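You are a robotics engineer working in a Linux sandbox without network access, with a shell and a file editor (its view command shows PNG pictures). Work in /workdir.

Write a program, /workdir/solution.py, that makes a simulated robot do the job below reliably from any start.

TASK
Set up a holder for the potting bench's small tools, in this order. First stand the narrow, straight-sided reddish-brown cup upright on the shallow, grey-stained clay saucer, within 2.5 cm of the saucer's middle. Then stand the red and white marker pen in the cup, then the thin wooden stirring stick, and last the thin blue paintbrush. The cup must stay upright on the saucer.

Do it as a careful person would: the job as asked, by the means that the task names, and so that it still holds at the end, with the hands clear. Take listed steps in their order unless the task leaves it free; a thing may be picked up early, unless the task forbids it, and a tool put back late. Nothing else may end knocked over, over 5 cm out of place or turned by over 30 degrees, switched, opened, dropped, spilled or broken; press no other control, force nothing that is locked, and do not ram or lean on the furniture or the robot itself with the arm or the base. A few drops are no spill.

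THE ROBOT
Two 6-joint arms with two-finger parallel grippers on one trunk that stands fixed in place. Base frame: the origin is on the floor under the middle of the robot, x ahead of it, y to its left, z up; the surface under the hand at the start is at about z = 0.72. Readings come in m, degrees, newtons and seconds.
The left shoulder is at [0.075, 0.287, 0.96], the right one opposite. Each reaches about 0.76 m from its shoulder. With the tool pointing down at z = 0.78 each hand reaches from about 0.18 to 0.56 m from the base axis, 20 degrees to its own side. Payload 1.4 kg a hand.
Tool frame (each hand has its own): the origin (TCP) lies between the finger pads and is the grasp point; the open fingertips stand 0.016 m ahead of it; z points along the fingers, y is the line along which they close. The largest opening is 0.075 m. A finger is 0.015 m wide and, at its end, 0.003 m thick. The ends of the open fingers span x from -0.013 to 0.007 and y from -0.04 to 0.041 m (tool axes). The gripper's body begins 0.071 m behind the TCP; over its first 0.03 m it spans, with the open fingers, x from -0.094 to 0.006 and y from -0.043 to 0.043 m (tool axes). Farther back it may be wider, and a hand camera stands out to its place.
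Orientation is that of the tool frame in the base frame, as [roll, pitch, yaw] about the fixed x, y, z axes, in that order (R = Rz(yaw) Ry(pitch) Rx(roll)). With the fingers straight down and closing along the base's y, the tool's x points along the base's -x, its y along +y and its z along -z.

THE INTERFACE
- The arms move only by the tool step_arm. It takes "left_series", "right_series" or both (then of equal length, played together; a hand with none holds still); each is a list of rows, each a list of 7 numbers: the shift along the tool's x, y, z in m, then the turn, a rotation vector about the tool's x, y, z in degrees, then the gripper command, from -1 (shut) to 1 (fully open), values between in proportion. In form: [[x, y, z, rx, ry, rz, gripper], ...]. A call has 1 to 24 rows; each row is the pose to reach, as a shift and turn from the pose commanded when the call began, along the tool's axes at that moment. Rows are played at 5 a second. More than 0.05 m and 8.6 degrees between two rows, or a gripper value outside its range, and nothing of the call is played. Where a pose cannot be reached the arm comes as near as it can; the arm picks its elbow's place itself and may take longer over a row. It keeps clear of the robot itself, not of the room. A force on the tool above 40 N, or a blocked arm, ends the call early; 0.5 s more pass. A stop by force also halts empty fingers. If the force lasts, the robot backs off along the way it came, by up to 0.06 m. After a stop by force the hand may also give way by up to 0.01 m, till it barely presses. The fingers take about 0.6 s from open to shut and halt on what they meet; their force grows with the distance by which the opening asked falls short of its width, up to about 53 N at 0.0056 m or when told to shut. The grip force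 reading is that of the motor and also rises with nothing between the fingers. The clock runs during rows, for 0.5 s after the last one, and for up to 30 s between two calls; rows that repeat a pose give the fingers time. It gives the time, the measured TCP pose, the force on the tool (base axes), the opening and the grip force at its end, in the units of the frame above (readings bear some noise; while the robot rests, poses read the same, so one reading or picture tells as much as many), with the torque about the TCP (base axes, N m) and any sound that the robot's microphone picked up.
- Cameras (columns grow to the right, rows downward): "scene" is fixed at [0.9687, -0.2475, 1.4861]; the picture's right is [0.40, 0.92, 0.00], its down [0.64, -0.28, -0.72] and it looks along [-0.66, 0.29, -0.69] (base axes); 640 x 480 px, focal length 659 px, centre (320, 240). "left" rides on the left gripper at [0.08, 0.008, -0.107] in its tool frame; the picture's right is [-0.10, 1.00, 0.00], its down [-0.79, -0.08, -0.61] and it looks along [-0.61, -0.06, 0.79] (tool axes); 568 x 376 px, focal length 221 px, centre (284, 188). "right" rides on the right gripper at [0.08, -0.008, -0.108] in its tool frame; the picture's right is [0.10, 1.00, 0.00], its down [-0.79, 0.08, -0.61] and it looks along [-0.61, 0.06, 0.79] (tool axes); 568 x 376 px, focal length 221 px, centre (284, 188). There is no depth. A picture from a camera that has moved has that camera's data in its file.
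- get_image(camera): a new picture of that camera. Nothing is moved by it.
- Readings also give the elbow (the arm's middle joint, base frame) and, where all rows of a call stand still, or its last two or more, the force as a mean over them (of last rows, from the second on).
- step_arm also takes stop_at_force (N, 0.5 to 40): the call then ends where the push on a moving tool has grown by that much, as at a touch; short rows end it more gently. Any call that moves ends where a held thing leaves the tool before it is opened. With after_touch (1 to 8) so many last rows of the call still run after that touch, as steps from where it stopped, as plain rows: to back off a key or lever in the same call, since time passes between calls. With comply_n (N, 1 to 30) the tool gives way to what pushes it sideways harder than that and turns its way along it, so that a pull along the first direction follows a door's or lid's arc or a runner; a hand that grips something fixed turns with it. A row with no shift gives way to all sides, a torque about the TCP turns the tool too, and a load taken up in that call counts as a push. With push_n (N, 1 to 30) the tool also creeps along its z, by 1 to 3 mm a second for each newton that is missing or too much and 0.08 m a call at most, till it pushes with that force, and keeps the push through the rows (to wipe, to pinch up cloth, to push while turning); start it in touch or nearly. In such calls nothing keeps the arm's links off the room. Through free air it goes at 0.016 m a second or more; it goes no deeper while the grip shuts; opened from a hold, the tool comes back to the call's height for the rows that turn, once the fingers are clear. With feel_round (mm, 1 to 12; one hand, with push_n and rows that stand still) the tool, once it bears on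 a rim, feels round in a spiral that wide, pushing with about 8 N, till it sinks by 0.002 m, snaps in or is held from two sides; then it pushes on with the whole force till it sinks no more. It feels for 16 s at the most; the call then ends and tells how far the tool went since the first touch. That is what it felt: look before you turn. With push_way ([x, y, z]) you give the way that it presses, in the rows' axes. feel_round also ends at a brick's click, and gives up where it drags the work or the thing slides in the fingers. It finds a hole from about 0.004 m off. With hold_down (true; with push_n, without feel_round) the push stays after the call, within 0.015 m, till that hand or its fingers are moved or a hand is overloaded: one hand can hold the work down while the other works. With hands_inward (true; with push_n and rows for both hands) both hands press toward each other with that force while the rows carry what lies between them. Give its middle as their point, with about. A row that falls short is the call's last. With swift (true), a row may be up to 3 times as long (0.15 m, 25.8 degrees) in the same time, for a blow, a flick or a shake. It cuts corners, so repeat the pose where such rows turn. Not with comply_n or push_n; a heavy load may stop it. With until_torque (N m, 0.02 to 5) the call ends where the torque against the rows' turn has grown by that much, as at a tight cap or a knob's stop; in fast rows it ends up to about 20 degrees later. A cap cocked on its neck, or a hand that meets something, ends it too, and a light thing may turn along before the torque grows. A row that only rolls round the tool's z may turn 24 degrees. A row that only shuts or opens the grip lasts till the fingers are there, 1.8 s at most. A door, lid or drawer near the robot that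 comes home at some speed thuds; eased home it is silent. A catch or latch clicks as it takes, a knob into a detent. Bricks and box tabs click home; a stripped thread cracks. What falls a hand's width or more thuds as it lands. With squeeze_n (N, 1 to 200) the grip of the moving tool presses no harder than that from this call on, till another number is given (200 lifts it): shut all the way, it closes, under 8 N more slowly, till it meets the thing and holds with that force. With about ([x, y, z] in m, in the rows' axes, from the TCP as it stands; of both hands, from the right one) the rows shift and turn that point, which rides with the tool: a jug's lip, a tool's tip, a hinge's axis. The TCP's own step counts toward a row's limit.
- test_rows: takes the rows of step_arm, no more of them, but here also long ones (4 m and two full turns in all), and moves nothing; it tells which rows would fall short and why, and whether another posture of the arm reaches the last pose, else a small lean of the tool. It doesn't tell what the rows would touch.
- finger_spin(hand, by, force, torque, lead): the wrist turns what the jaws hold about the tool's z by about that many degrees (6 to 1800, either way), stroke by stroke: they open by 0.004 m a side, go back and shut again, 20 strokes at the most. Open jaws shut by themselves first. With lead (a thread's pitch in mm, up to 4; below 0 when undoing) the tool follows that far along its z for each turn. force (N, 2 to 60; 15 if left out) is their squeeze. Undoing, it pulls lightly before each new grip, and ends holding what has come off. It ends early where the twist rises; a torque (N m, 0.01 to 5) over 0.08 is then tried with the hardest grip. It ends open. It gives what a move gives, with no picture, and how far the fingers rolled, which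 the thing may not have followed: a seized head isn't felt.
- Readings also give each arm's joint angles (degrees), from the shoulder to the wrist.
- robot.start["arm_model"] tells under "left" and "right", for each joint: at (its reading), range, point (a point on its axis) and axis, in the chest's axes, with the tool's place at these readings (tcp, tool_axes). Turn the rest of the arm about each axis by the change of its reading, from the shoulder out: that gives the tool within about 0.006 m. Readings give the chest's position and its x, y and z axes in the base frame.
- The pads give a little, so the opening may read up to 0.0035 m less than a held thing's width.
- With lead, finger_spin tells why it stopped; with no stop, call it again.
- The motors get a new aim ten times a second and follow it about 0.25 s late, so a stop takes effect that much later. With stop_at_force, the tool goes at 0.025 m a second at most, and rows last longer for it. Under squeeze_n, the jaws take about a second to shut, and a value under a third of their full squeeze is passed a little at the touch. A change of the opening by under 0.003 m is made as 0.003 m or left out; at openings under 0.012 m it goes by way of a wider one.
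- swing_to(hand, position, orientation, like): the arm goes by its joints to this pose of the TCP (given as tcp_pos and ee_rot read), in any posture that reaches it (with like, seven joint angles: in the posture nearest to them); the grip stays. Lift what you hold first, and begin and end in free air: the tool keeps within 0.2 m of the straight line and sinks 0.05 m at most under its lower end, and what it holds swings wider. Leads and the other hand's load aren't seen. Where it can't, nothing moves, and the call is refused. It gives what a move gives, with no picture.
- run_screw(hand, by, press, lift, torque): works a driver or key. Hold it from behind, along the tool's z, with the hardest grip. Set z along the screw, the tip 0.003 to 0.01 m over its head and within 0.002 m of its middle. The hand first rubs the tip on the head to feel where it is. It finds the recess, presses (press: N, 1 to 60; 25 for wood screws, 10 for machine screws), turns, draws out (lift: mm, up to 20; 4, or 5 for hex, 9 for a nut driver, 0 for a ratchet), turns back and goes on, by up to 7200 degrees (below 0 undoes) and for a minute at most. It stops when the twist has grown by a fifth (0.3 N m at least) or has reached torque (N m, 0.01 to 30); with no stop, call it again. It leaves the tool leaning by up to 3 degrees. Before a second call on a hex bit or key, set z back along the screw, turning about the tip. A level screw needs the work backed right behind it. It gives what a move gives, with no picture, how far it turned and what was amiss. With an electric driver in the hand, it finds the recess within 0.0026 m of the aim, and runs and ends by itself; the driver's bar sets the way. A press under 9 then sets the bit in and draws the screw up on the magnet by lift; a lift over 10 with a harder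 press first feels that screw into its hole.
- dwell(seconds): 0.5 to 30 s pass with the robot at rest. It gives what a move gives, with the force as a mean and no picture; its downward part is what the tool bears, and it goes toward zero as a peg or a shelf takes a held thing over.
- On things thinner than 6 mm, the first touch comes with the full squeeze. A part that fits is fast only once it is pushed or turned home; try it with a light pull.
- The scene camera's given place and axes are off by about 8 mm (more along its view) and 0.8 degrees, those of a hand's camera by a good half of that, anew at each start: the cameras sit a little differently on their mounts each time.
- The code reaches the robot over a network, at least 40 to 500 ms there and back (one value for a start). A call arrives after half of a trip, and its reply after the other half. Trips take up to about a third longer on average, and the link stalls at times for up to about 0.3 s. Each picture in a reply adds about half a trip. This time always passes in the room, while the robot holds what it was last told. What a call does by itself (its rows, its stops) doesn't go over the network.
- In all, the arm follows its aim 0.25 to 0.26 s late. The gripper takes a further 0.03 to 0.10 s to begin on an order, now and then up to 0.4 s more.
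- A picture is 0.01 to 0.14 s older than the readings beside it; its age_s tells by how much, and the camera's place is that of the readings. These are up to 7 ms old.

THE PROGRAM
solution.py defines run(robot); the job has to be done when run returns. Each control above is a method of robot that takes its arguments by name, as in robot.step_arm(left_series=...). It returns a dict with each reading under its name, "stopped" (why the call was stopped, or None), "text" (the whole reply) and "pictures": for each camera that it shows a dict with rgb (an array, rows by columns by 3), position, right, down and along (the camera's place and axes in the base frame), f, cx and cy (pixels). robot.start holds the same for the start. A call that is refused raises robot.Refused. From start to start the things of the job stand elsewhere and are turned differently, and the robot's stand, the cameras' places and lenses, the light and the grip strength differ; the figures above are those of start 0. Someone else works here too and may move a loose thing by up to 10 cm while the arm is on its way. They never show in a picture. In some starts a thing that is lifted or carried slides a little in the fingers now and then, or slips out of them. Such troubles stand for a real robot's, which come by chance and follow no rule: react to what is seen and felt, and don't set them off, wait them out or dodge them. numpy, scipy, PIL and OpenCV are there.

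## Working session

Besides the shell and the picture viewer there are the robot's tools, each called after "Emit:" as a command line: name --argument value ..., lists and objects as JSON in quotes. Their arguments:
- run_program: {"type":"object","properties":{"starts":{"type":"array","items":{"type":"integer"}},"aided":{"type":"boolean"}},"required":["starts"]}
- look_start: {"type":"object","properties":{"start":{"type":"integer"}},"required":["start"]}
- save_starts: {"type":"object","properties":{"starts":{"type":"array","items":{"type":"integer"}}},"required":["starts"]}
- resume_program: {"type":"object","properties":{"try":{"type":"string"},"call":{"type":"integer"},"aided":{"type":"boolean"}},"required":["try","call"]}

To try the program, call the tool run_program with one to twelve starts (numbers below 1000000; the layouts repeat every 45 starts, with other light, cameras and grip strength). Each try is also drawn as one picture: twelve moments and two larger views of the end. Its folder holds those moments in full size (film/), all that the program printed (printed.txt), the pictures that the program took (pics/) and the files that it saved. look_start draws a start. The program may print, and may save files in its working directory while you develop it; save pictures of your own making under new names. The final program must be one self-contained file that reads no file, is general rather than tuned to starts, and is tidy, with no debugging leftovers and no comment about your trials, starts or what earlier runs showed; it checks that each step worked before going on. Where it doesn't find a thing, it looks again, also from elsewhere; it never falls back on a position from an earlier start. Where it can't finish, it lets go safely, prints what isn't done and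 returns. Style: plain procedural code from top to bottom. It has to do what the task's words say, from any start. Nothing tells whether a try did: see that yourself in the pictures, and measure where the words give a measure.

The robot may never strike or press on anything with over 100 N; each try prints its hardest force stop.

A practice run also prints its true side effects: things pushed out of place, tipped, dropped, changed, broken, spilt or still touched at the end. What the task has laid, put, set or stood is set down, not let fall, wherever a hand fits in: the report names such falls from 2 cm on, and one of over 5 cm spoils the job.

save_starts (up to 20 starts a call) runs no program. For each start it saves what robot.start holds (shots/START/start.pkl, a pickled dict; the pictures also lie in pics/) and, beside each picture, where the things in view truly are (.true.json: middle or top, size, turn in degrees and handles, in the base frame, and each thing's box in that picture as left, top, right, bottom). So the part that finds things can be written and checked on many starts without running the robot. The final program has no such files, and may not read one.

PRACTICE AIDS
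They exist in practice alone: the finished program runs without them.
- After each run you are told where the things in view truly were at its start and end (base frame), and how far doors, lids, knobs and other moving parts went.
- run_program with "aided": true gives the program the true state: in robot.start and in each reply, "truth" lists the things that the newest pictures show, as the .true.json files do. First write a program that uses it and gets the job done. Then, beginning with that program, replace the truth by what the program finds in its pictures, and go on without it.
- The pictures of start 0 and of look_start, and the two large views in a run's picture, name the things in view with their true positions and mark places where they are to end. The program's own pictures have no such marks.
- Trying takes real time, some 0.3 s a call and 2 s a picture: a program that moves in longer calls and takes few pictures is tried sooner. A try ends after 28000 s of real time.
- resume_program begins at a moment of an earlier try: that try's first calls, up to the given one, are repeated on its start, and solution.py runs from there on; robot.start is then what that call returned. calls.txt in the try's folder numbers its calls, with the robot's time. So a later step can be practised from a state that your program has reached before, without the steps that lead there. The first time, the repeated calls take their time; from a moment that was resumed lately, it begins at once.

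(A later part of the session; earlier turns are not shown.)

```bash
cd /workdir && cat src/00_head.py && cat dev/rp.py && cat dev/scen2.py && ls runs | tail -30
```

```text
"""Stand the cup on the saucer, then the marker, the stick and the brush in the cup.

The bench's texture serves as a map: every hand picture is matched to it, which gives the
true pose of that hand whatever its motors read. Things are found by fitting their outlines
to the pictures, and every grasp and path is chosen among sampled ones for reach and room.
A thing's pose is its foot (the middle of one end) and its axis. Units are m and rad.
"""
from itertools import combinations, product
from types import SimpleNamespace as Record

import cv2
import numpy as np
from scipy import ndimage
from scipy.linalg import block_diag
from scipy.optimize import least_squares
from scipy.spatial import ConvexHull
from scipy.spatial.distance import cdist
from scipy.spatial.transform import Rotation

BENCH = 0.72
UP = np.array([0.0, 0.0, 1.0])
HANDS = ("left", "right")
OTHER = {"left": "right", "right": "left"}
DEG = np.pi / 180
RNG = np.random.default_rng(0)


# ---------------------------------------------------------------- geometry and kinematics

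ARM_BASE = {"left": np.array([0.06, 0.3, 0.96]), "right": np.array([0.06, -0.3, 0.96])}
SHOULDER, UPPER_ARM, FOREARM, FOREARM_KINK, WRIST_LINK = 0.02, 0.264, 0.2522, 13.76 * DEG, 0.074
WRIST_TO_TCP = np.array([0.044, 0.0, 0.1663])
JOINT_LOW = np.array([-148, -88, 26, -88, -82, -118]) * DEG
JOINT_HIGH = np.array([148, 118, 175, 88, 82, 118]) * DEG
FULL_OPENING = 0.075


def dot(a, b):
    return np.einsum("...i,...i->...", a, b)


def norm(v):
    return np.sqrt(dot(v, v))


def unit(v):
    return v / np.maximum(norm(v), 1e-9)[..., None]


def turn(rotvec):
    return Rotation.from_rotvec(rotvec).as_matrix()


def rotvec(R):
    return Rotation.from_matrix(R).as_rotvec()


def apply(R, v):
    return np.einsum("...ij,...j->...i", R, v)


def in_batches(function, rows, size):
    return np.concatenate([function(rows[i:i + size]) for i in range(0, max(len(rows), 1), size)])


def heading(angle):
    """The level unit vector at that azimuth."""
    return np.stack([np.cos(angle), np.sin(angle), np.zeros_like(angle)], -1)


def azimuth(v):
    return np.arctan2(v[..., 1], v[..., 0])


def triad(first, second):
    """Axes, as columns: along the first direction, toward the second one, and across both."""
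    third = unit(np.cross(first, second))
    return np.stack(np.broadcast_arrays(first, np.cross(third, first), third), -1)


def forward(hand, q):
    """TCP position, tool axes, and the shoulder, elbow, fourth joint, wrist and fifth axis."""
    q1, q2, q3, q4, q5, q6 = (q[..., i, None] for i in range(6))
    out, side = heading(q1[..., 0]), heading(q1[..., 0] + np.pi / 2)

    def link(angle):
        return np.sin(angle) * out + np.cos(angle) * UP

    pitch = q2 + q3 + q4
    shoulder = ARM_BASE[hand] + SHOULDER * out
    elbow = shoulder + UPPER_ARM * link(q2)
    fourth = elbow + FOREARM * link(q2 + q3 - FOREARM_KINK)
    wrist = fourth + WRIST_LINK * link(pitch)
    z = np.cos(q5) * link(pitch) + np.sin(q5) * side
    fifth_axis = link(pitch + np.pi / 2)
    x = np.cos(q6) * fifth_axis + np.sin(q6) * np.cross(z, fifth_axis)
    R = np.stack([x, np.cross(z, x), z], -1)
    return wrist + R @ WRIST_TO_TCP, R, (shoulder, elbow, fourth, wrist, fifth_axis)


def inverse(hand, p, R):
    """Elbow-up joint angles. Out of reach, the third one falls below its range."""
    wrist = p - R @ WRIST_TO_TCP - ARM_BASE[hand]
    q1 = azimuth(wrist)
    out, side = heading(q1), heading(q1 + np.pi / 2)
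    x, z = R[..., 0], R[..., 2]
    q5 = np.arcsin(np.clip(dot(z, side), -1, 1))
    pitch = np.arctan2(dot(z, out), z[..., 2]) % (2 * np.pi)
    fifth_axis = np.cos(pitch)[..., None] * out - np.sin(pitch)[..., None] * UP
    q6 = np.arctan2(dot(x, np.cross(z, fifth_axis)), dot(x, fifth_axis))
    far = dot(wrist, out) - SHOULDER - WRIST_LINK * np.sin(pitch)
    high = wrist[..., 2] - WRIST_LINK * np.cos(pitch)
    cosine = (far**2 + high**2 - UPPER_ARM**2 - FOREARM**2) / (2 * UPPER_ARM * FOREARM)
    bend = np.arccos(np.clip(cosine, -1, 1))
    q2 = np.arctan2(far, high) - np.arctan2(FOREARM * np.sin(bend), UPPER_ARM + FOREARM * np.cos(bend))
    q3 = bend + FOREARM_KINK
    return np.stack([q1, q2, q3, pitch - q2 - q3, q5, q6], -1)


def joint_room(q):
    return np.minimum(q - JOINT_LOW, JOINT_HIGH - q).min(-1)


def pose_gap(pose, start):
    """Shift and rotation vector, in base axes, from one pose to another."""
    return np.concatenate([pose[0] - start[0], rotvec(pose[1] @ np.swapaxes(start[1], -1, -2))], -1)


def displaced(pose, gap):
    return pose[0] + gap[..., :3], turn(gap[..., 3:]) @ pose[1]


def raised(pose, height):
    return pose[0] + height * UP, pose[1]


def jacobian(hand, q):
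    pose = forward(hand, q)
    return np.stack([pose_gap(forward(hand, q + step), pose) for step in 1e-5 * np.eye(6)], -1) / 1e-5
import sys; sys.path.insert(0,'/workdir/dev')
from fp import *
import core
def new_world(d):
    F=sorted(glob.glob(d+'/pics/*.png'))
    w=Record(arms={},things={},calibrated=False,scene=make_view('scene',fpic(d+'/pics/000_scene.png')[1],WORK_AREA))
    for hand,sg in zip(HANDS,(1,-1)):
        a=unit(np.array([-0.61,-0.06*sg,0.79])); r=unit(np.array([-0.10*sg,1,0])); r=unit(r-a*(r@a))
        m=(np.array([0.08,0.008*sg,-0.107]),np.stack([r,np.cross(a,r),a],1))
        w.arms[hand]=Record(hand=hand,mount=m,lens=m[0],sights=[])
    return w,F[3:]
def see(w,f):
    c,p=fpic(f)
    w.robot=Record(get_image=lambda camera:{'pictures':{c:p}})
    v=look(w,c)[0]; v.rgb=p['rgb']; v.tag=os.path.basename(f)[:3]+c[0]; return v
def surveys(F):
    s=''.join(os.path.basename(f)[4] for f in F)
    import re
    return [(m.start(),m.start()+len(m.group(1))) for m in re.finditer('(?=(sl{4,6}r{4,6}s))',s)]
def replay(d):
    w,F=new_world(d)
    for a,b in surveys(F):
        views=[see(w,F[a])]
        if not w.calibrated: w.map=flatten(views[0])
        views+=[see(w,f) for f in F[a+1:b-1]]
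        if not w.calibrated: calibrate(w,views)
        views.append(see(w,F[b-1]))
        for arm in w.arms.values(): arm.sights=arm.sights[-14:]
        yield w,views,F[b:]


_S = Record(tipped=0)
_do_step, _is_reversed = do_step, is_reversed
ORDER = ("cup",) + RODS


def is_reversed(cup, views):
    fan = heading(np.linspace(-50, 50, 7) * DEG) @ triad(cup.axis, UP)[:, [1, 2, 0]].T
    probes, s = np.multiply.outer([0.019, 0.012, -0.012, -0.019], fan), {-1: [], 1: []}
    for view, (end, way) in product(views, zip(ends("cup", cup), (-1, 1))):
        facing, pixels = way * cup.axis @ unit(view.t - end), project(view, end + probes)
        if facing > 0.25 and read_maps(view, pixels, CLAY, 0).min() > 0.3:
            upper, lower = read_maps(view, pixels, LIGHT, 0).reshape(2, -1).mean(1)
            s[way].append(f'{view.name[0]}{100 * (lower - upper):.0f}')
    r = _is_reversed(cup, views)
    m = -1 if r else 1
    print(f'ENDS {cup.state} q{cup.quality:.2f} rev={r} mouth az {azimuth(m * cup.axis) / DEG:.0f}:', *s[m], 'bottom:', *s[-m])
    return r


class _Done(Exception):
    pass


def do_step(w, name, least):
    if name == 'cup' and not _S.tipped:
        rng = np.random.default_rng(int(1e5 * abs(w.robot.start['left_tcp_pos'][0])))
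        plan = plan_transfer(w, 'cup', 'saucer', 0.4)
        w.busy = plan.hand
        arm = w.arms[plan.hand]
        take(w, arm, 'cup', plan)
        _S.tipped = 1
        want = rng.uniform(-110, 110) * DEG
        others = resting_spheres(OTHER[arm.hand])
        def posed(y):
            axis = np.sin(50 * DEG) * heading(y[..., 3]) + np.cos(50 * DEG) * UP
            foot = np.concatenate([y[..., 1:3], BENCH + 0.04 + 0 * y[..., :1]], -1)
            return holding_pose(arm.load, foot, axis, heading(y[..., 0])), foot + 0.05 * heading(y[..., 3])
        def judge(y):
            pose, spot = posed(y)
            rooms = margins(w, arm.hand, 'cup', [pose, raised(pose, 0.08)], others)
            return (merit(rooms).sum(0) + merit(clearance(w, spot * [1, 1, 0] + BENCH * UP, 'cup') / 0.08) + merit(on_map(w.open_bench, spot, 1) / 0.08)
                    + np.cos(y[:, 3] - want) - 3 * pose[1][:, 2, 1] ** 2)
        S = w.things['saucer'].foot
        to = unit((S - load_pose(arm).foot) * [1, 1, 0])
        gap = rng.choice([0.02, 0.05, 0.08, 0.11, 1, 1])
        if gap < 1:
            c, want = S - gap * to, azimuth(to)
            def judge(y):
                pose, spot = posed(y)
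                rooms = margins(w, arm.hand, 'cup', [raised(pose, 0.015), raised(pose, 0.08)], others)
                return merit(rooms).sum(0) + np.cos(y[:, 3] - want) - 3 * pose[1][:, 2, 1] ** 2
            y = search(judge, [-4, c[0] - 0.003, c[1] - 0.003, -4], [4, c[0] + 0.003, c[1] + 0.003, 4])[0]
        else:
            y = search(judge, [-4, 0.4, -0.4, -4], [4, 0.62, 0.4, 4])[0]
        print('SCENARIO gap', gap)
        pose = raised(posed(y)[0], 0.012 * (gap < 1))
        travel(w, arm, raised(pose, 0.04))
        move_straight(w, arm, pose)
        arm.load = None
        set_grip(w, arm, FULL_OPENING)
        move_straight(w, arm, raised(pose, 0.08), touching=True)
        raise Trouble(f'SCENARIO cup toppled toward {y[3] / DEG:.0f} (wanted {want / DEG:.0f}) at {(y[1:3] * 1000).round()}')
    if name != 'cup':
        raise _Done()
    _do_step(w, name, least)


_run2 = _run
def _run(robot):
    try:
        _run2(robot)
    except _Done:
        print('SCENARIO cup done')
017_start550
017_start551
017_start552
017_start553
017_start554
017_start555
018_start557
018_start559
018_start560
018_start563
018_start567
018_start571
018_start573
018_start574
019_start600
019_start601
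019_start602
019_start603
019_start604
019_start605
019_start606
019_start607
020_start608
020_start609
020_start610
020_start611
020_start612
020_start613
020_start614
020_start615
```

```bash
cd /workdir && cat src/40_room.py src/50_motion.py
```

```text
# ---------------------------------------------------------------- room for the arms

VOXEL = 0.008
COLUMNS = np.dstack(np.meshgrid(np.arange(0.04, 0.95, VOXEL), np.arange(-0.7, 0.7, VOXEL), BENCH, indexing="ij"))
LEVELS = np.arange(0, 0.38, VOXEL)
BEAM_FRONT, BEAM_SIDE, BEAM_TOP = 0.172, 0.43, 0.865
HOME_ZONE_TOP = 0.89
HOME_ZONE = np.array([(0, -0.48), (0.38, -0.46), (0.46, -0.3), (0.46, 0.3), (0.38, 0.46), (0, 0.48)])
FINGER_SPHERES = [(x, thickness / 2, z, radius) for z, thickness, radius, xs in (  # in mm, from a finger's inner face
    (12, 2.5, 2.5, (-4, 0, 4)), (5, 3.6, 3.5, (-10, -3.5, 3)), (-4, 5, 4.5, (-17, -7, 2.5)), (-16, 8, 6.5, (-24, -11.5, 0.5)),
    (-30, 14, 9, (-33, -17, -2)), (-46, 20, 12, (-52, -29, -5)), (-66, 26, 15, (-80, -56, -32, -8))) for x in xs]
BODY_SPHERES = [(x, y, -88, 20) for x in (-76, -44, -12) for y in (-32, 0, 32)] + [
    (-44, 0, -120, 35), (-44, 0, -160, 40), (-85, 0, -108, 20), (20, 0, -115, 18), (52, 0, -122, 18), (88, 0, -120, 26)]
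HAND_SPHERES = np.array([(x, side * y, z, radius, side * 1000) for x, y, z, radius in FINGER_SPHERES for side in (1, -1)]
                        + [sphere + (0,) for sphere in BODY_SPHERES]) / 1000
BETWEEN_ARMS = 0.035
LINK_RADII = np.array([0.042, 0.045, 0.04, 0.04, 0.05, 0.045])


def inside_hull(points, spots):
    sides = ConvexHull(points).equations
    return (spots @ sides[:, :2].T + sides[:, 2]).max(-1) < -VOXEL


def bare_bench(views):
    """For each view, the map's cells at which it shows the same flat texture as a view from elsewhere."""
    parts = [flatten(view) for view in views]
    for part in parts:
        part.texture = np.clip(part.texture - cv2.GaussianBlur(part.texture, (0, 0), 4), -0.08, 0.08)
    bare = np.zeros((len(views),) + MAP.shape[:2], np.uint8)
    for i, j in combinations(range(len(views)), 2):
        if norm(views[i].t - views[j].t) > 0.05:
            both = parts[i].seen & parts[j].seen
            a, b = parts[i].texture * both, parts[j].texture * both
            ab, aa, bb = (cv2.GaussianBlur(m, (0, 0), 4) for m in (a * b, a * a, b * b))
            bare[[i, j]] |= both & (ab > 0.7 * np.sqrt(aa * bb) + 1e-5)
    return [cv2.morphologyEx(m, cv2.MORPH_OPEN, np.ones((7, 7), np.uint8)) for m in bare]


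def open_bench(bare):
    """For each cell of the map, how far it is from the bench's edge and from what lies on the bench."""
    closed = cv2.morphologyEx(np.max(bare, 0), cv2.MORPH_CLOSE, cv2.getStructuringElement(cv2.MORPH_ELLIPSE, (19, 19)))
    return ndimage.distance_transform_edt(closed) * MAP_STEP


def obstacle_heights(w, views, bare):
    """For each column over the bench, how high it is filled with what the views cannot see the bench past.

    The things of the job are left out, and a wall keeps the arms between the robot and them.
    """
    heights, columns = np.ones(COLUMNS.shape[:2]), COLUMNS[..., :2]
    for view, seen in zip(views, bare):
        above = view.t[2] - BENCH
        for level in LEVELS[LEVELS < above - 0.05]:
            cells = (view.t[:2] + (columns - view.t[:2]) * above / (above - level) - MAP[0, 0, :2]) / MAP_STEP
            free = cv2.remap(seen, cells[..., ::-1].astype(np.float32), None, cv2.INTER_NEAREST) > 0
            heights[free] = np.minimum(heights[free], level)
    spots = MAP[w.open_bench > 0.015][::10, :2]
    heights[~inside_hull(np.r_[spots, 5 * spots], columns) | (heights < 0.012)] = 0
    heights[inside_hull(HOME_ZONE, columns) & (heights > HOME_ZONE_TOP - BENCH)] = HOME_ZONE_TOP - BENCH
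    heights = ndimage.grey_closing(ndimage.grey_opening(heights, 2), 3)
    zone = [HOME_ZONE]
    for name, thing in w.things.items():
        heights[np.min([distance_to(name, thing, COLUMNS + level * UP) for level in LEVELS], 0) < 0.02] = 0
        zone += [(end + 0.15 * heading(np.arange(12) * 30 * DEG))[:, :2] for end in ends(name, thing)]
    return np.where(inside_hull(np.concatenate(zone), columns), heights, 1)


def map_obstacles(w, heights):
    """Note the distance of each voxel from columns of those heights and from the robot's beam and mast."""
    x, y = COLUMNS[..., 0], np.abs(COLUMNS[..., 1])
    heights = np.maximum(heights, (BEAM_TOP - BENCH) * ((x < BEAM_FRONT) & (y < BEAM_SIDE)) + ((x < 0.05) & (y < 0.06)))
    w.distances = ndimage.distance_transform_edt(LEVELS >= heights[..., None]) * VOXEL - VOXEL / 2


def distance_to(name, thing, points):
    """From a thing's bounding cylinder, less the saucer's hollow; below zero inside it."""
    body = SHAPES[name]
    along = (points - thing.foot) @ thing.axis
    radial = norm(points - thing.foot - along[..., None] * thing.axis) - body.radius
    length = np.interp(radial, (-0.02, -0.006), (SAUCER_FLOOR, body.length)) if name == "saucer" else body.length
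    axial = np.abs(along - length / 2) - length / 2
    return np.hypot(np.maximum(radial, 0), np.maximum(axial, 0)) + np.minimum(np.maximum(radial, axial), 0)


def clearance(w, points, ignored):
    """Distance to the nearest obstacle or thing."""
    cells = np.moveaxis(points - COLUMNS[0, 0], -1, 0) / VOXEL
    gaps = [distance_to(name, thing, points) for name, thing in w.things.items() if name != ignored]
    return np.min(gaps + [ndimage.map_coordinates(w.distances, cells, order=1, mode="nearest")], 0)


def arm_spheres(hand, q, opening, load=None):
    """Centres and radii of spheres that cover the arm and what it holds."""
    p, R, (shoulder, elbow, fourth, wrist, fifth_axis) = forward(hand, q)
    centres = HAND_SPHERES[:, :3] + np.outer(HAND_SPHERES[:, 4], [0, opening / 2, 0])
    radii = HAND_SPHERES[:, 3]
    if load:
        body = SHAPES[load.name]
        ring = body.radius * heading(np.arange(6) * 60 * DEG) @ triad(load.axis, np.array([0.0, 1.0, 0.0]))[:, [1, 2, 0]].T
        skin = np.concatenate([load.foot + k * body.length * load.axis + ring for k in np.linspace(0, 1, 9)])
        centres, radii = np.r_[centres, skin], np.r_[radii, np.full(len(skin), 0.007)]
    forearm = [fourth + share * (elbow - fourth) for share in np.linspace(0, 1, 4)]
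    links = [wrist - 0.04 * fifth_axis, *forearm, (elbow + shoulder) / 2]
    centres = np.concatenate([p[..., None, :] + centres @ np.swapaxes(R, -1, -2), np.stack(links, -2)], -2)
    return centres, np.r_[radii, LINK_RADII]


def present_spheres(arm):
    return arm_spheres(arm.hand, inverse(arm.hand, *true_pose(arm)), arm.opening, arm.load)


def room(w, hand, q, opening, others, load=None, taking=None):
    """The arm's least clearance at each posture: 0 is a touch and 1 is comfortable, more for bigger parts.

    While a thing is being taken, that thing does not count and the fingertips may touch the bench.
    """
    def least(postures):
        centres, radii = arm_spheres(hand, postures, opening, load)
        gaps = np.where((radii < 0.007) & bool(taking), 1, centres[..., 2] - BENCH - 0.7 * np.maximum(radii - 0.015, 0))
        gaps = np.minimum(gaps, clearance(w, centres, taking))
        from_others = (cdist(centres.reshape(-1, 3), others[0]) - others[1]).min(1) - BETWEEN_ARMS
        return ((np.minimum(gaps, from_others.reshape(gaps.shape)) - radii) / (0.005 + 0.5 * radii)).min(-1)

    return in_batches(least, q.reshape(-1, 6), 100).reshape(q.shape[:-1])


# ---------------------------------------------------------------- moving and looking

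ROW_SHIFT, ROW_TURN = 0.036, 6.5 * DEG
JOINT_LAG = np.array([0.18, 0.72, 0.38, 0.37, 0.3, 0.28]) * DEG
CUP_SAG = np.array([1.3, 1.3, 1.4, 8, 10, 10]) * DEG  # for each metre of lever
SQUEEZE = 22


class Trouble(Exception):
    """A step cannot go on as planned."""


def read_pose(reply, hand):
    return np.array(reply[hand + "_tcp_pos"]), Rotation.from_euler("xyz", reply[hand + "_ee_rot"], degrees=True).as_matrix()


def note_reply(w, reply):
    w.reply = reply
    for hand, arm in w.arms.items():
        arm.q, arm.width = inverse(hand, *read_pose(reply, hand)), reply[hand + "_grip_width"]


def take_aim(w, arm):
    """Make the pose that the arm is in its commanded pose, from which rows are counted."""
    position, orientation, joints = (list(w.reply[arm.hand + key]) for key in ("_tcp_pos", "_ee_rot", "_joint angles"))
    arm.aim = inverse(arm.hand, *read_pose(w.reply, arm.hand))
    note_reply(w, w.robot.swing_to(hand=arm.hand, position=position, orientation=orientation, like=joints))


def play(w, arm, aims):
    """Command those motor angles as rows, with the arm's present grip."""
    p0, R0, _ = forward(arm.hand, arm.aim)
    p, R, _ = forward(arm.hand, aims)
    grip = 2 * arm.opening / FULL_OPENING - 1
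    rows = np.c_[(p - p0) @ R0, rotvec(R0.T @ R) / DEG, np.full(len(p), grip)]
    note_reply(w, w.robot.step_arm(**{arm.hand + "_series": rows.tolist()}, squeeze_n=SQUEEZE))
    arm.aim = aims[-1]
    reason = w.reply["stopped"]
    if not reason and np.abs(arm.aim - arm.q).max() > 6 * DEG:
        reason = "it fell short"
    if reason:
        take_aim(w, arm)
        raise Trouble(f"the {arm.hand} arm stopped: {reason}")
    if arm.load and not holds(arm, arm.load.name):
        raise Trouble(f"the {arm.load.name} slipped out of the fingers")


def holds(arm, name):
    diameter = 2 * SHAPES[name].radius
    return max(0.002, diameter - 0.009) < arm.width < diameter + 0.005


def set_grip(w, arm, opening):
    arm.opening = opening
    play(w, arm, np.tile(arm.aim, (3, 1)))


def straight_line(start, end, count=30):
    return displaced(start, np.linspace(0, 1, count)[:, None] * pose_gap(end, start))


def glide(w, arm, poses, pace=1.0, touching=False):
    """Ease the true tool along those poses, leading each joint by its sag and by the lag of its friction."""
    path = motor_angles(arm, poses)
    if joint_room(path).min() < -8 * DEG:
        raise Trouble(f"the {arm.hand} arm cannot reach")
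    path += np.linspace(1, 0, len(path))[:, None] * (arm.q - path[0])
    steps = pose_gap(forward(arm.hand, path[1:]), forward(arm.hand, path[:-1]))
    effort = np.r_[0, np.cumsum(np.maximum(norm(steps[:, :3]) / ROW_SHIFT, norm(steps[:, 3:]) / ROW_TURN) + 1e-9)] / pace
    marks = np.linspace(0, effort[-1], int(effort[-1] / 13) + 2)
    for begin, end in zip(marks, marks[1:]):
        share = np.linspace(0, 1, int(1.5 * (end - begin)) + 4)[1:]
        at = begin + (end - begin) * share**2 * (3 - 2 * share)
        q = np.stack([np.interp(at, effort, joint) for joint in path.T], 1)
        way = np.sign(q[-1] - (q[len(q) // 2] if len(q) > 5 else arm.q)) * (np.abs(q - arm.q).max(0) > 0.15 * DEG)
        sag = arm.sag + (CUP_SAG * jacobian(arm.hand, q)[:, 2] if arm.load and arm.load.name == "cup" else 0)
        lead = arm.aim - arm.q
        lead = lead + np.minimum(np.arange(1, len(q) + 1) / 2, 1)[:, None] * (sag + way * JOINT_LAG - lead)
        play(w, arm, np.r_[q + lead, (q + lead)[-1:]])
        if not touching:
            arm.sag = np.clip(arm.sag + 0.5 * (q[-1] - arm.q), -2 * DEG, 2 * DEG)


def move_straight(w, arm, pose, pace=0.3, tolerance=np.inf, touching=False):
    """Move the true tool there in a straight line, and correct it until it is within the tolerance; returns the miss."""
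    for _ in range(4):
        glide(w, arm, straight_line(true_pose(arm), pose), pace, touching)
        miss = norm(true_pose(arm)[0] - pose[0])
        if miss > 0.03:
            raise Trouble(f"something is in the way of the {arm.hand} hand")
        if miss < tolerance:
            break
    return miss


def look(w, *cameras):
    """New views, with the true poses of their cameras."""
    views = []
    for name in cameras:
        picture = w.robot.get_image(camera=name)["pictures"][name]
        view = make_view(name, picture, WORK_AREA if name == "scene" else WORK_AREA & w.map.seen)
        if name == "scene":
            view.t, view.R, view.exact = w.scene.t, w.scene.R, True
        else:
            arm = w.arms[name]
            R = view.R @ arm.mount[1].T
            arm.q = view.q = inverse(name, view.t - R @ arm.mount[0], R)
            register(w, arm, view)
        views.append(view)
    return views
```

```bash
cd /workdir && cat src/60_plan.py
```

```text
# ---------------------------------------------------------------- planning

PLACE = {"cup": "saucer", "marker": "cup", "stick": "cup", "brush": "cup"}
GRIP_AT = {"cup": (0.042, 0.06), "marker": (0.1, 0.124), "stick": (0.125, 0.168), "brush": (0.135, 0.185)}
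OPENING = {"cup": FULL_OPENING, "marker": 0.04, "stick": 0.028, "brush": 0.028}
HOVER = {"cup": 0.08, "marker": 0.05, "stick": 0.05, "brush": 0.05}
CLOSE_OVER = {"cup": 0.045, "marker": 0.022, "stick": 0.014, "brush": 0.014}
STAGES = {"saucer": (0.045, 0.024, 0.01), "cup": (CUP_DEPTH + 0.035, CUP_DEPTH + 0.01, CUP_DEPTH - 0.025), "bench": (0.04,)}
FINGERTIP_CORNERS = np.array([[0.006, 0, 0.0145], [-0.005, 0, 0.015]])
RIGHTING_TILT = 38 * DEG
LEAST_MARGIN = 0.4


def merit(margin):
    """Flat where a margin is ample and steep where it is not."""
    return -np.exp(-2 * np.maximum(margin, 0)) + 2 * np.minimum(margin, 0) - 0.5 * (margin < LEAST_MARGIN)


def search(score, low, high, tries=3000):
    """The best point of a box by score(points), and its score."""
    low, high = np.array(low, float), np.array(high, float)
    samples = RNG.uniform(low, high, (tries, len(low)))
    found = [climb(lambda x, _: score(np.clip(x, low, high)), x, 0.1 * (high - low), range(9), 100)
             for x in samples[np.argsort(-in_batches(score, samples, 300))[:2]]]
    x, value = max(found, key=lambda f: f[1])
    return np.clip(x, low, high), value


def margins(w, hand, name, poses, others):
    """The least joint margin and the least room over several poses of each candidate for handling a thing."""
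    q = np.stack([inverse(hand, *pose) for pose in poses])
    joints = joint_room(q + w.arms[hand].offset).min(0) / (15 * DEG)
    space = np.full(len(joints), -1.0)
    space[joints > 0] = room(w, hand, q[:, joints > 0], OPENING[name], others, taking=name).min(0).clip(-1)
    return np.stack([joints, space])


def holding_pose(load, foot, axis, across):
    """The tool pose that puts its load there, with the fingers closing along across."""
    R = triad(axis, across) @ np.swapaxes(triad(load.axis, np.array([0.0, 1.0, 0.0])), -1, -2)
    return foot - apply(R, load.foot), R


def grasp(name, thing, plan, x):
    """The load and the tool pose for grips x: place along the thing, tilt toward its foot and spin about it.

    On the plan's side 1 the thing's foot points to the hand's camera, on side -1 away from it.
    """
    along, tilt, spin = x[..., 0, None], x[..., 1, None], x[..., 2, None]
    axis = np.concatenate([-plan.side * np.cos(tilt), 0 * tilt, -np.sin(tilt)], -1)
    first, depth = np.array([1.0, 0.0, 0.0]), 0 * tilt
    if thing.state != "standing":
        down = np.concatenate([-plan.side * np.sin(tilt), 0 * tilt, np.cos(tilt)], -1)
        tips = (down @ FINGERTIP_CORNERS.T).max(-1, keepdims=True) - 0.003 * (thing.state == "propped")
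        first, depth = triad(thing.axis, -UP)[:, 1], np.maximum(tips - SHAPES[name].radius, 0) / np.cos(tilt)
    load = Record(name=name, foot=depth * UP - along * axis, axis=axis, side=plan.side, flip=plan.flip,
                  state="standing" if name == "cup" and thing.axis[2] > 0.7 else "lying")
    approach = np.cos(spin) * first + np.sin(spin) * np.cross(thing.axis, first)
    return load, holding_pose(load, thing.foot, thing.axis, plan.side * np.cross(thing.axis, approach))


def goal_box(name, place):
    """Limits of a goal: a spin, then a spot on the bench or a rod's offsets at the cup's floor and rim."""
    if place == "bench":
        return [-4, 0.25, -0.4], [4, 0.6, 0.4]
    offsets = [CUP_BORE - SHAPES[name].radius] * 4 if place == "cup" else []
    return -np.r_[4, offsets], np.r_[4, offsets]


def righting_margin(w, foot, way):
    """How easily the hand nearer to the saucer can take a cup that lies so by its mouth, as it must to stand it up."""
    hand, found = HANDS[int(w.things["saucer"].foot[1] < 0)], []
    for side in (1, -1):
        axis = np.array([-side * np.cos(RIGHTING_TILT), 0, -np.sin(RIGHTING_TILT)])
        q = inverse(hand, *holding_pose(Record(foot=-GRIP_AT["cup"][1] * axis, axis=axis), foot, way, side * np.cross(UP, way)))
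        space = room(w, hand, q, FULL_OPENING, resting_spheres(OTHER[hand]), taking="cup")
        found.append(np.minimum(joint_room(q + w.arms[hand].offset) / (15 * DEG), space))
    return np.max(found, 0)


def goal_on_bench(w, load, y):
    body, way = SHAPES[load.name], heading(y[..., 0])
    middle = np.concatenate([y[..., 1:], BENCH + 0 * y[..., :1]], -1)
    if load.state == "standing":
        pose = holding_pose(load, middle, UP, way)
    else:
        pose = holding_pose(load, middle + body.radius * UP - body.length / 2 * way, way, load.side * np.cross(UP, way))
    line = middle[..., None, :] + np.linspace(-0.5, 0.5, 7)[:, None] * body.length * way[..., None, :]
    inland = on_map(w.open_bench, line, 1)
    space = np.stack([clearance(w, line, load.name), inland]).min(-1) - body.radius
    value = merit(space[0] / 0.07) + 3 * merit(space[1] / 0.05)
    if (load.name, load.state) == ("cup", "lying"):
        value = value + 0.5 * merit(righting_margin(w, middle + body.radius * UP - body.length / 2 * way, way).clip(0))
    return pose, UP, value


def goal_in_cup(w, load, y):
    cup, body = w.things["cup"], SHAPES[load.name]
    at_floor, at_rim = (np.concatenate([y[..., i:i + 2], 0 * y[..., :1]], -1) for i in (1, 3))
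    bottom, axis = cup.foot + (CUP_FLOOR + 0.001) * UP + at_floor, unit(CUP_DEPTH * UP + at_rim - at_floor)
    pose = holding_pose(load, bottom + load.flip * body.length * axis, -axis if load.flip else axis, heading(y[..., 0]))
    value = 2 * merit((CUP_BORE - body.radius - np.maximum(norm(at_floor) - 0.004, norm(at_rim))) / 0.01)
    line = bottom[..., None, :] + np.linspace(0, body.length + 0.05, 40)[:, None] * axis[..., None, :]
    away = unit(cup.foot * [1, 1, 0])
    for name, thing in w.things.items():
        if thing.state == "in cup":
            value = value + 1.5 * merit((distance_to(name, thing, line).min(-1) - body.radius + 0.004) / 0.009)
        elif name in RODS and name != load.name:
            offset = (cup.foot - ends(name, thing).mean(0)) * [1, 1, 0]
            away = away + unit(offset) * np.clip(2.5 - norm(offset) / 0.08, 0, 1)
    return pose, axis / axis[..., 2:], value + 0.3 * np.tanh(axis @ unit(away) / 0.15) * (load.name != RODS[-1])


def goal_poses(w, load, place, y):
    """For goals y: the tool poses at the stages on the way down, at the bottom and backed off, and the merit of that way."""
    if place == "saucer":
        pose, way, value = holding_pose(load, w.things["saucer"].foot + SAUCER_FLOOR * UP, UP, heading(y[..., 0])), UP, 0
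    else:
        pose, way, value = (goal_in_cup if place == "cup" else goal_on_bench)(w, load, y)
    p, R = pose
    back = (p - 0.07 * R[..., 2] + 0.015 * UP, R) if place == "cup" else raised(pose, HOVER[load.name])
    return [(p + height * way, R) for height in STAGES[place]], pose, back, value


def plan_transfer(w, name, place, least):
    """The hand, the grip and the goal that leave the most room to take the thing and to set it down, or None."""
    thing, length, plans = w.things[name], SHAPES[name].length, []
    along = np.array((0.36 * length, GRIP_AT[name][1]) if place == "bench" else GRIP_AT[name])
    tilts = (15 * DEG if thing.state == "standing" else -40 * DEG, 90 * DEG if name == "cup" else 40 * DEG)
    spins, level_grip = ((-0.15, 0.15), 15) if thing.state == "lying" else ((-4, 4), 3)
    for hand, side, flip in product(HANDS, (1, -1), (False, True) if name in ("marker", "stick") else (False,)):
        plan, others = Record(hand=hand, side=side, flip=flip, place=place), resting_spheres(OTHER[hand])

        def judge(x):
            load, pose = grasp(name, thing, plan, x)
            stages, down, back, value = goal_poses(w, load, place, x[:, 3:])
            rooms = np.r_[margins(w, hand, name, [pose, raised(pose, HOVER[name])], others),
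                          margins(w, hand, name, [stages[0], down, back], others)]
            for tried in w.tried_grips:
                value = value - 0.5 * np.exp(-norm(pose_gap(pose, tried) / np.repeat([0.04, 30 * DEG], 3)) ** 2)
            return value + merit(rooms).sum(0) - level_grip * pose[1][:, 2, 1] ** 2, rooms.min(0)

        grips = zip(length - along[::-1] if flip else along, tilts, spins)
        x, plan.value = search(lambda x: judge(x)[0], *(np.r_[grip, goal] for grip, goal in zip(grips, goal_box(name, place))))
        plan.grip, plan.goal = x[:3], x[3:]
        if judge(x[None])[1][0] > least:
            plans.append(plan)
    return max(plans, key=lambda plan: plan.value, default=None)


def plan_goal(w, arm, place, last=None):
    """The goal for the load as it now sits in the hand, close to the last goal if there is one."""
    load, others, start = arm.load, resting_spheres(OTHER[arm.hand]), true_pose(arm)[0]

    def judge(y):
        stages, down, back, value = goal_poses(w, load, place, y)
        rooms = margins(w, arm.hand, load.name, [stages[0], down, back], others)
        change = 0 if last is None else 3 * (1 - np.cos(y[:, 0] - last[0])) + norm(y[:, 1:] - last[1:]) ** 2 / 0.05**2
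        return value + merit(rooms).sum(0) - change - norm(down[0] - start), rooms.min(0)

    y = search(lambda y: judge(y)[0], *goal_box(load.name, place))[0]
    if judge(y[None])[1][0] < LEAST_MARGIN / 2:
        raise Trouble(f"the {load.name} cannot be brought to the {place} as it is held")
    return y


def plan_view(w, arm, points, others, unlike):
    """A pose from which the hand's camera shows those points clear of the other arm and unlike other cameras do."""
    middle = points.mean(0)

    def score(q):
        p, R, _ = forward(arm.hand, q)
        lens = p + R @ arm.lens
        seen = (points - lens[:, None]) @ (R @ arm.mount[1])
        u, v = np.moveaxis(arm.focal * seen[..., :2] / np.maximum(seen[..., 2:], 0.02), -1, 0)
        free = np.minimum.reduce([280 - np.abs(u), v + 185, np.interp(np.abs(u), (80, 225), (-50, 65)) - v]).min(1)
        value = merit(np.maximum(free / 35, free / 250)) + merit(joint_room(q + arm.offset) / (15 * DEG))
        value -= 5 * np.maximum(norm(lens - middle), 0.2)
        for camera in unlike:
            value += 1.5 * norm(np.cross(unit((lens - middle)[:, :2] @ np.eye(2, 3)), unit((camera.t - middle) * [1, 1, 0])))
        good = free > -50
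        sight = points - lens[good, None]
        to_spheres = others[0] - lens[good, None]
        share = np.clip(sight @ np.swapaxes(to_spheres, 1, 2) / dot(sight, sight)[..., None], 0, 0.85)
        unhidden = (norm(to_spheres[:, None] - share[..., None] * sight[:, :, None]) - others[1]).min((1, 2))
        value[good] += 6 + 0.5 * merit(unhidden / 0.02 + 0.5) + 2 * merit(room(w, arm.hand, q[good], FULL_OPENING, others) / 2)
        return value

    q = search(score, np.array([-70, -30, 35, -70, -70, -110]) * DEG, np.array([70, 70, 150, 80, 70, 110]) * DEG, 6000)[0]
    return forward(arm.hand, q)[:2]


def has_room(w, arm, pose, least):
    q, others = inverse(arm.hand, *pose), present_spheres(w.arms[OTHER[arm.hand]])
    return joint_room(q) > 0 and room(w, arm.hand, q, max(arm.opening, arm.width), others) > least


def travel(w, arm, pose):
    """Go to a pose by the joints, by way of one or two other postures where things are in the way."""
    start, end = inverse(arm.hand, *true_pose(arm)), inverse(arm.hand, *pose)
    others, opening = present_spheres(w.arms[OTHER[arm.hand]]), max(arm.opening, arm.width)
    share = np.linspace(0, 1, 17)[:, None]
    at_start, at_end = room(w, arm.hand, np.array([start, end]), opening, others, arm.load)
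    if not has_room(w, arm, pose, 0):
        raise Trouble(f"there is no room for the {arm.hand} hand")

    def judge(x, gain):
        vias = start + np.array([[1], [2]]) / 3 * (end - start) + x.reshape(-1, 2, 6)
        stops = np.concatenate([np.tile(start, (len(x), 1, 1)), vias, np.tile(end, (len(x), 1, 1))], 1)
        path = (stops[:, :-1, None] + share * np.diff(stops, axis=1)[:, :, None]).reshape(len(x), -1, 6)
        p = forward(arm.hand, path)[0]
        needed = np.minimum(np.minimum(at_start + gain * norm(p - p[:, :1]), at_end + gain * norm(p - p[:, -1:])) - 0.15, 1.2)
        lack = np.maximum(needed - room(w, arm.hand, path, opening, others, arm.load), 0)
        lack += np.maximum(4 - joint_room(vias).min(1, keepdims=True) / DEG, 0) / 10
        return -lack.max(1) - 3 * lack.mean(1) - 0.1 * norm(x), lack.max(1), stops

    stops = [start, end]
    if judge(np.zeros((1, 12)), 30)[1][0] > 0:
        for spread, gain in ((0.12, 30), (0.25, 30), (0.4, 20), (0.25, 6)):
            x = climb(lambda x, _: judge(x, gain)[0], np.zeros(12), [spread] * 12, range(8), 60)[0]
            _, (lack,), (stops,) = judge(x[None], gain)
            if lack < 0.3:
                break
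        else:
            raise Trouble(f"there is no free way for the {arm.hand} hand")
    for first, last in zip(stops, stops[1:]):
        glide(w, arm, forward(arm.hand, first + share * (last - first))[:2], 0.7 if arm.load else 1.0)


def aimed(hand, x, y, z, yaw, pitch, roll):
    """A tool pose: y and the turns are mirrored for the right hand, the pitch is from straight down, in degrees."""
    side = 1 if hand == "left" else -1
    R = Rotation.from_euler("ZYZ", [side * yaw, 180 - pitch, side * roll], degrees=True).as_matrix()
    return np.array([x, side * y, z]), R


def rest_pose(hand):
    return aimed(hand, 0.2, 0.3, 1.0, 0, 10, 0)


def resting_spheres(hand):
    return arm_spheres(hand, inverse(hand, *rest_pose(hand)), FULL_OPENING)
```

```bash
cd /workdir && cat src/70_job.py; ls runs/020_start609 runs/020_start612; ls runs/020_start609/pics | wc -l; ls runs/020_start612/pics | wc -l; ls dev; cat dev/t_state.py
```

```text
# ---------------------------------------------------------------- the job

ORDER = ("cup",) + RODS
SURVEY_POSES = np.array([(0.38, 0.27, 0.99, -30, 25, 15), (0.28, 0.07, 0.97, -40, 5, -25), (0.27, 0.09, 0.96, 10, 35, -10),
                         (0.43, 0.09, 0.97, 15, 10, -45), (0.39, 0.28, 1.0, -20, 15, -90), (0.28, 0.3, 0.97, 10, 30, 45)])
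SURVEY_SCATTER = np.array([0.03, 0.04, 0.015, 12, 8, 12])
OFF_MIDDLE = 0.018
LIFT = 0.05
ATTEMPTS = 20


def start_work(robot):
    """The program's state, from the first readings and pictures."""
    w = Record(robot=robot, arms={}, things={}, tried_grips=[], tightest=LEAST_MARGIN, busy="right", calibrated=False,
               scene=make_view("scene", robot.start["pictures"]["scene"], WORK_AREA))
    for hand in HANDS:
        p, R = read_pose(robot.start, hand)
        view = make_view(hand, robot.start["pictures"][hand], WORK_AREA)
        mount = (view.t - p) @ R, R.T @ view.R
        w.arms[hand] = Record(hand=hand, mount=mount, lens=mount[0], focal=view.f, sights=[], sag=np.zeros(6),
                              offset=np.zeros(6), press=0.002, opening=FULL_OPENING, load=None, way_out=None)
    note_reply(w, robot.start)
    map_obstacles(w, 0)
    for arm in w.arms.values():
        take_aim(w, arm)
    return w


def park(w, arm):
    if norm(true_pose(arm)[0] - rest_pose(arm.hand)[0]) > 0.03:
        travel(w, arm, rest_pose(arm.hand))


def calibrate(w, views):
    """True up the three cameras from a scene view and the hands' views of the bench."""
    scene, hand_views = views[0], views[1:]
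    for hand, arm in w.arms.items():
        if not arm.sights:
            raise Trouble(f"the {hand} camera cannot make out the bench")
        arm.lens = find_lens(arm, [view for view in hand_views if view.name == hand])
    w.scene = true_up_scene_camera(w, scene)
    scene.t, scene.R = w.scene.t, w.scene.R
    w.map, w.calibrated = flatten(scene), True
    for arm in w.arms.values():
        arm.sights = []
    for view in hand_views:
        register(w, w.arms[view.name], view)
        if view.exact:
            extend_map(w, view)
    for hand, arm in w.arms.items():
        q = inverse(hand, *aimed(hand, *SURVEY_POSES[0]))
        arm.offset = motor_angles(arm, forward(hand, q)[:2]) - q


def survey(w, scatter):
    """Look over the bench with all cameras, and find the things and the obstacles."""
    views = look(w, "scene")
    if not w.calibrated:
        w.map = flatten(views[0])
    for hand, arm in w.arms.items():
        arm.opening = FULL_OPENING
        for numbers in SURVEY_POSES + scatter * RNG.uniform(-1, 1, SURVEY_POSES.shape):
            if has_room(w, arm, aimed(hand, *numbers), 1):
                travel(w, arm, aimed(hand, *numbers))
                views += look(w, hand)
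        park(w, arm)
    if not w.calibrated:
        calibrate(w, views)
    views += look(w, "scene")
    w.things = {}
    for name in ("saucer",) + ORDER:
        found = find_anywhere(w, name, views)
        if found:
            w.things[name] = found
    bare = bare_bench(views)
    w.open_bench = open_bench(bare)
    if w.open_bench.max() < 0.04:
        raise Trouble("the bench cannot be made out")
    map_obstacles(w, obstacle_heights(w, views, bare))


def check(w, name, views, limit=0.015):
    """Make sure that the views show a thing within the limit of where it was, and note its pose if they settle it."""
    old, found = w.things[name], find_again(w, name, views)
    if not found:
        old.state = "unseen"
        raise Trouble(f"the {name} is not to be seen where it should be")
    if len(views) > 1 or found.state in ("standing", "lying"):
        w.things[name] = found
    if found.state != "in cup" and norm(ends(name, found) - ends(name, old)).max() > limit:
        raise Trouble(f"the {name} has moved")


def is_done(w, name):
    thing, place = w.things.get(name), w.things.get(PLACE[name])
    if name == "cup":
        return bool(thing and place) and thing.state == "standing" and norm((thing.foot - place.foot)[:2]) < OFF_MIDDLE
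    return bool(thing) and thing.state == "in cup"


def take(w, arm, name, plan):
    """Hover over the thing, line up on it by the hand's camera, grip it and lift it."""
    arm.opening = OPENING[name]
    w.tried_grips.append(grasp(name, w.things[name], plan, plan.grip)[1])
    hover = raised(w.tried_grips[-1], HOVER[name])
    travel(w, arm, hover)
    arm.way_out = hover
    for height in (HOVER[name], CLOSE_OVER[name]):
        check(w, name, look(w, arm.hand, "scene"))
        load, pose = grasp(name, w.things[name], plan, plan.grip)
        if norm(raised(pose, height)[0] - true_pose(arm)[0]) > max(0.004, height / 8):
            move_straight(w, arm, raised(pose, height), tolerance=0.003)
        if height > CLOSE_OVER[name]:
            move_straight(w, arm, raised(pose, CLOSE_OVER[name]), tolerance=0.003)
    if move_straight(w, arm, raised(pose, -arm.press), pace=0.15, touching=True) > 0.009 + arm.press:
        raise Trouble(f"the fingers do not get down to the {name}")
    set_grip(w, arm, 0)
    if not holds(arm, name):
        arm.press = min(arm.press + 0.002, 0.008)
        raise Trouble(f"the fingers missed the {name}")
    p, R = true_pose(arm)
    load.foot, load.axis = (pose[0] + pose[1] @ load.foot - p) @ R * [1, 0, 1], unit(pose[1] @ load.axis @ R * [1, 0, 1])
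    arm.load = load
    w.things = {key: thing for key, thing in w.things.items() if key != name and (name, thing.state) != ("cup", "in cup")}
    lift(w, arm)


def load_pose(arm):
    p, R = true_pose(arm)
    return Record(foot=p + R @ arm.load.foot, axis=R @ arm.load.axis, state="held")


def load_bottom(arm):
    return ends(arm.load.name, load_pose(arm))[:, 2].min()


def find_load(arm, views, rim=BENCH):
    """Note how the load now sits in the hand, from its part above that rim; returns whether the views show it."""
    p, R = true_pose(arm)
    found = find_close(arm.load.name, views, load_pose(arm), p, R[:, 1], rim + 0.002 - load_bottom(arm))
    seen = is_seen(arm.load.name, found)
    if seen:
        arm.load.foot, arm.load.axis = (found.foot - p) @ R, found.axis @ R
    return seen


def lift(w, arm):
    """Raise the load clear of the bench, and higher if it is seen to have slid in the fingers."""
    height = load_bottom(arm) + LIFT
    for _ in range(2):
        if load_bottom(arm) < height - 0.02:
            move_straight(w, arm, raised(true_pose(arm), height - load_bottom(arm)), tolerance=0.008)
            arm.way_out = None
            find_load(arm, look(w, "scene", arm.hand))


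def lower_end(load, pose):
    return pose[0] + pose[1] @ ends(load.name, load)[int(load.flip)]


def release(w, arm, down, back, state):
    """Lower the load until it stands, let go and back off."""
    name = arm.load.name
    move_straight(w, arm, raised(down, -0.001), pace=0.2, touching=True)
    w.things[name] = thing = load_pose(arm)
    thing.state, arm.load, arm.way_out = state, None, back
    if name == "cup":
        move_straight(w, arm, raised(true_pose(arm), -0.002), touching=True)
    set_grip(w, arm, OPENING[name])
    move_straight(w, arm, back, touching=True)
    arm.way_out = None


def lay_down(w, arm):
    """Put the load down on an open part of the bench."""
    name, state = arm.load.name, "standing" if arm.load.state == "standing" else "lying"
    (above,), down, back, _ = goal_poses(w, arm.load, "bench", plan_goal(w, arm, "bench"))
    travel(w, arm, above)
    move_straight(w, arm, raised(down, 0.012), tolerance=0.004)
    release(w, arm, down, back, state)
    check(w, name, look(w, arm.hand, "scene"), 0.03)


def watch(w, arm, place, limit=0.015):
    """Look with all three cameras where the place is and how the load now sits in the hand."""
    views = [view for view in look(w, "scene", OTHER[arm.hand], arm.hand) if view.exact or view.name != arm.hand]
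    check(w, place, views, limit)
    if not find_load(arm, views, ends(place, w.things[place])[1, 2]):
        raise Trouble(f"the {arm.load.name} cannot be made out in the hand")
    return views


def bring(w, arm, place, goal):
    """Carry the load to above its place and post the other hand where it sees both; returns the goal for the way down."""
    watcher, name = w.arms[OTHER[arm.hand]], arm.load.name
    for _ in range(3):
        goal = plan_goal(w, arm, place, goal)
        stages, down, back, _ = goal_poses(w, arm.load, place, goal)
        park(w, watcher)
        travel(w, arm, stages[0])
        swept = [arm_spheres(arm.hand, inverse(arm.hand, *pose), OPENING[name]) for pose in stages + [down, back]]
        points = w.things[place].foot + np.outer([SHAPES[place].length / 2, STAGES[place][0] + 0.06], UP)
        travel(w, watcher, plan_view(w, watcher, points, [np.concatenate(part) for part in zip(*swept)], [w.scene]))
        views = watch(w, arm, place, np.inf if place == "saucer" else 0.015)
        for rod in RODS:
            if is_done(w, rod):
                check(w, rod, views)
        goal = plan_goal(w, arm, place, goal)
        above = goal_poses(w, arm.load, place, goal)[0][0]
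        if norm(above[0] - true_pose(arm)[0]) < 0.04 and has_room(w, arm, above, 0.5):
            travel(w, arm, above)
            arm.way_out = above
            return goal
    raise Trouble(f"the {name} cannot be brought to the {place}")


def enter(w, arm, place, goal):
    """Line the load up just above the rim of its place, dip it in and make sure that it is inside.

    With its lower end hidden it can seem to have slid down, and would be let go too high, so such a slide is not counted.
    """
    load = arm.load
    entry = goal_poses(w, load, place, goal)[0][1]
    for _ in range(4):
        move_straight(w, arm, entry, pace=0.2, tolerance=0.0025)
        watch(w, arm, place)
        _, entry, inside = goal_poses(w, load, place, goal)[0]
        if norm((lower_end(load, entry) - lower_end(load, true_pose(arm)))[:2]) < (0.004 if place == "cup" else 0.008):
            break
    else:
        raise Trouble(f"the {load.name} cannot be lined up with the {place}")
    depth, foot = lower_end(load, inside)[2], load.foot
    move_straight(w, arm, inside, pace=0.2, touching=True)
    watch(w, arm, place)
    downward = load.axis if load.flip else -load.axis
    load.foot = load.foot - max((load.foot - foot) @ downward, 0) * downward
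    end = lower_end(load, true_pose(arm))
    if norm((end - w.things[place].foot)[:2]) > CUP_BORE or end[2] > depth + 0.017:
        raise Trouble(f"the {load.name} did not go into the {place}")


def set_down(w, arm, place, goal):
    """Stand the load in its place, and make sure that it and all that was done before still stand."""
    name = arm.load.name
    goal = bring(w, arm, place, goal)
    enter(w, arm, place, goal)
    release(w, arm, *goal_poses(w, arm.load, place, goal)[1:3], "in cup" if place == "cup" else "standing")
    views = look(w, "scene", OTHER[arm.hand])
    for placed in ORDER[:ORDER.index(name) + 1]:
        check(w, placed, views, 0.03)


def withdraw(w):
    """Back the working hand out of wherever it is, put down what it holds, and park both hands."""
    arm = w.arms[w.busy]
    if arm.load and not holds(arm, arm.load.name):
        arm.load, arm.way_out = None, arm.way_out or raised(true_pose(arm), 0.03)
    if arm.way_out:
        way_out, arm.way_out = arm.way_out, None
        if not arm.load and not arm.opening:
            set_grip(w, arm, min(arm.width + 0.025, FULL_OPENING))
        move_straight(w, arm, way_out, touching=True)
    park(w, w.arms[OTHER[arm.hand]])
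    if arm.load:
        lay_down(w, arm)
    park(w, arm)


def let_go(w):
    """Lower a load that has found no place until it or the hand is about to touch something, and release it there."""
    arm = w.arms[w.busy]
    pose, others = true_pose(arm), present_spheres(w.arms[OTHER[arm.hand]])
    drops = np.arange(0, 0.4, 0.003)
    q = inverse(arm.hand, pose[0] - np.outer(drops, UP), pose[1])
    free = (room(w, arm.hand, q, arm.width, others, arm.load) > -0.7) & (joint_room(q) > 0)
    release(w, arm, raised(pose, -drops[np.argmin(free)]), pose, "unseen")


def do_step(w, name, least):
    """Bring a thing to its place or, if no grip serves for that, lay it down in the open. Then look over all things."""
    for needed in (name, PLACE[name]):
        if needed not in w.things:
            raise Trouble(f"the {needed} is nowhere to be seen")
    plan = (plan_transfer(w, name, PLACE[name], least) or plan_transfer(w, name, "bench", w.tightest)
            or plan_transfer(w, name, PLACE[name], w.tightest))
    if not plan:
        w.tightest *= 0.75
        raise Trouble(f"no grip on the {name} is within reach and clear of other things")
    w.busy = plan.hand
    take(w, w.arms[plan.hand], name, plan)
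    if plan.place != "bench":
        set_down(w, w.arms[plan.hand], plan.place, plan.goal)
    withdraw(w)
    views = look(w, "scene")
    for other in list(w.things):
        check(w, other, views)


def do_job(w, attempt):
    survey(w, SURVEY_SCATTER * (attempt > 0))
    for name in ORDER:
        for least in (0.65, LEAST_MARGIN, LEAST_MARGIN):
            if not is_done(w, name):
                do_step(w, name, least)
        if not all(is_done(w, placed) for placed in ORDER[:ORDER.index(name) + 1]):
            raise Trouble(f"the step with the {name} has not worked")


def run(robot):
    w = start_work(robot)
    for attempt in range(ATTEMPTS + 3):
        try:
            if attempt > ATTEMPTS and w.arms[w.busy].load:
                let_go(w)
            withdraw(w)
            if attempt < ATTEMPTS:
                do_job(w, attempt)
            break
        except (Trouble, robot.Refused) as trouble:
            print(f"Interrupted: {trouble}.")
    undone = [name for name in ORDER if not is_done(w, name)]
    print(f"Not in place: {', '.join(undone)}." if undone else "The cup stands on the saucer with the three tools in it.")
runs/020_start609:
calls.txt
dev.txt
film
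film.png
log.pkl
pics
printed.txt
solution.py

runs/020_start612:
calls.txt
dev.txt
film
film.png
log.pkl
pics
printed.txt
solution.py
538
212
ba.py
beam.py
beam2.py
brief.sh
build.sh
col1.py
core.py
ed.py
exp1.py
fing.py
fp.py
geom.py
hook.py
kin.py
lg.py
look1.py
look2.py
mk.sh
mot.py
reach1.py
reg.py
rp.py
scen.py
scen2.py
seq.py
t_487.py
t_bare.py
t_cal.py
t_cup.py
t_end.py
t_end2.py
t_end3.py
t_end4.py
t_fail.py
t_find.py
t_gap.py
t_gap2.py
t_gap3.py
t_kin.py
t_lay.py
t_lay2.py
t_lens.py
t_lens2.py
t_obs.py
t_plan.py
t_q.py
t_reach.py
t_reg.py
t_sag.py
t_slip.py
t_state.py
t_sum.py
t_wb.py
truth.py
import sys; sys.path.insert(0,'/workdir/dev')
from rp import *
cv2.setNumThreads(1)
src=open('/workdir/tmp/final_v2.py').read()
g=dict(vars(core)); exec(src[src.index('def outline_score('):src.index('def fit(')],g)
V={'old':g['outline_score'],'new':core.outline_score}
for d in sys.argv[1:]:
    for k,(w,views,rest) in enumerate(replay(d)):
        saucer=find_standing('saucer',views); s=f'{d[-3:]} {views[0].tag}'
        for n,f in V.items():
            core.outline_score=f
            a=find_standing('cup',views,saucer); b=find_lying('cup',views); c=find_propped('cup',views,b)
            s+=f' | {n} '+' '.join(f'{x.total:.1f}/{x.quality:.2f}' for x in (a,b,c))
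        print(s,'on saucer' if norm(a.foot-saucer.foot)<0.05 else '',flush=True)
```

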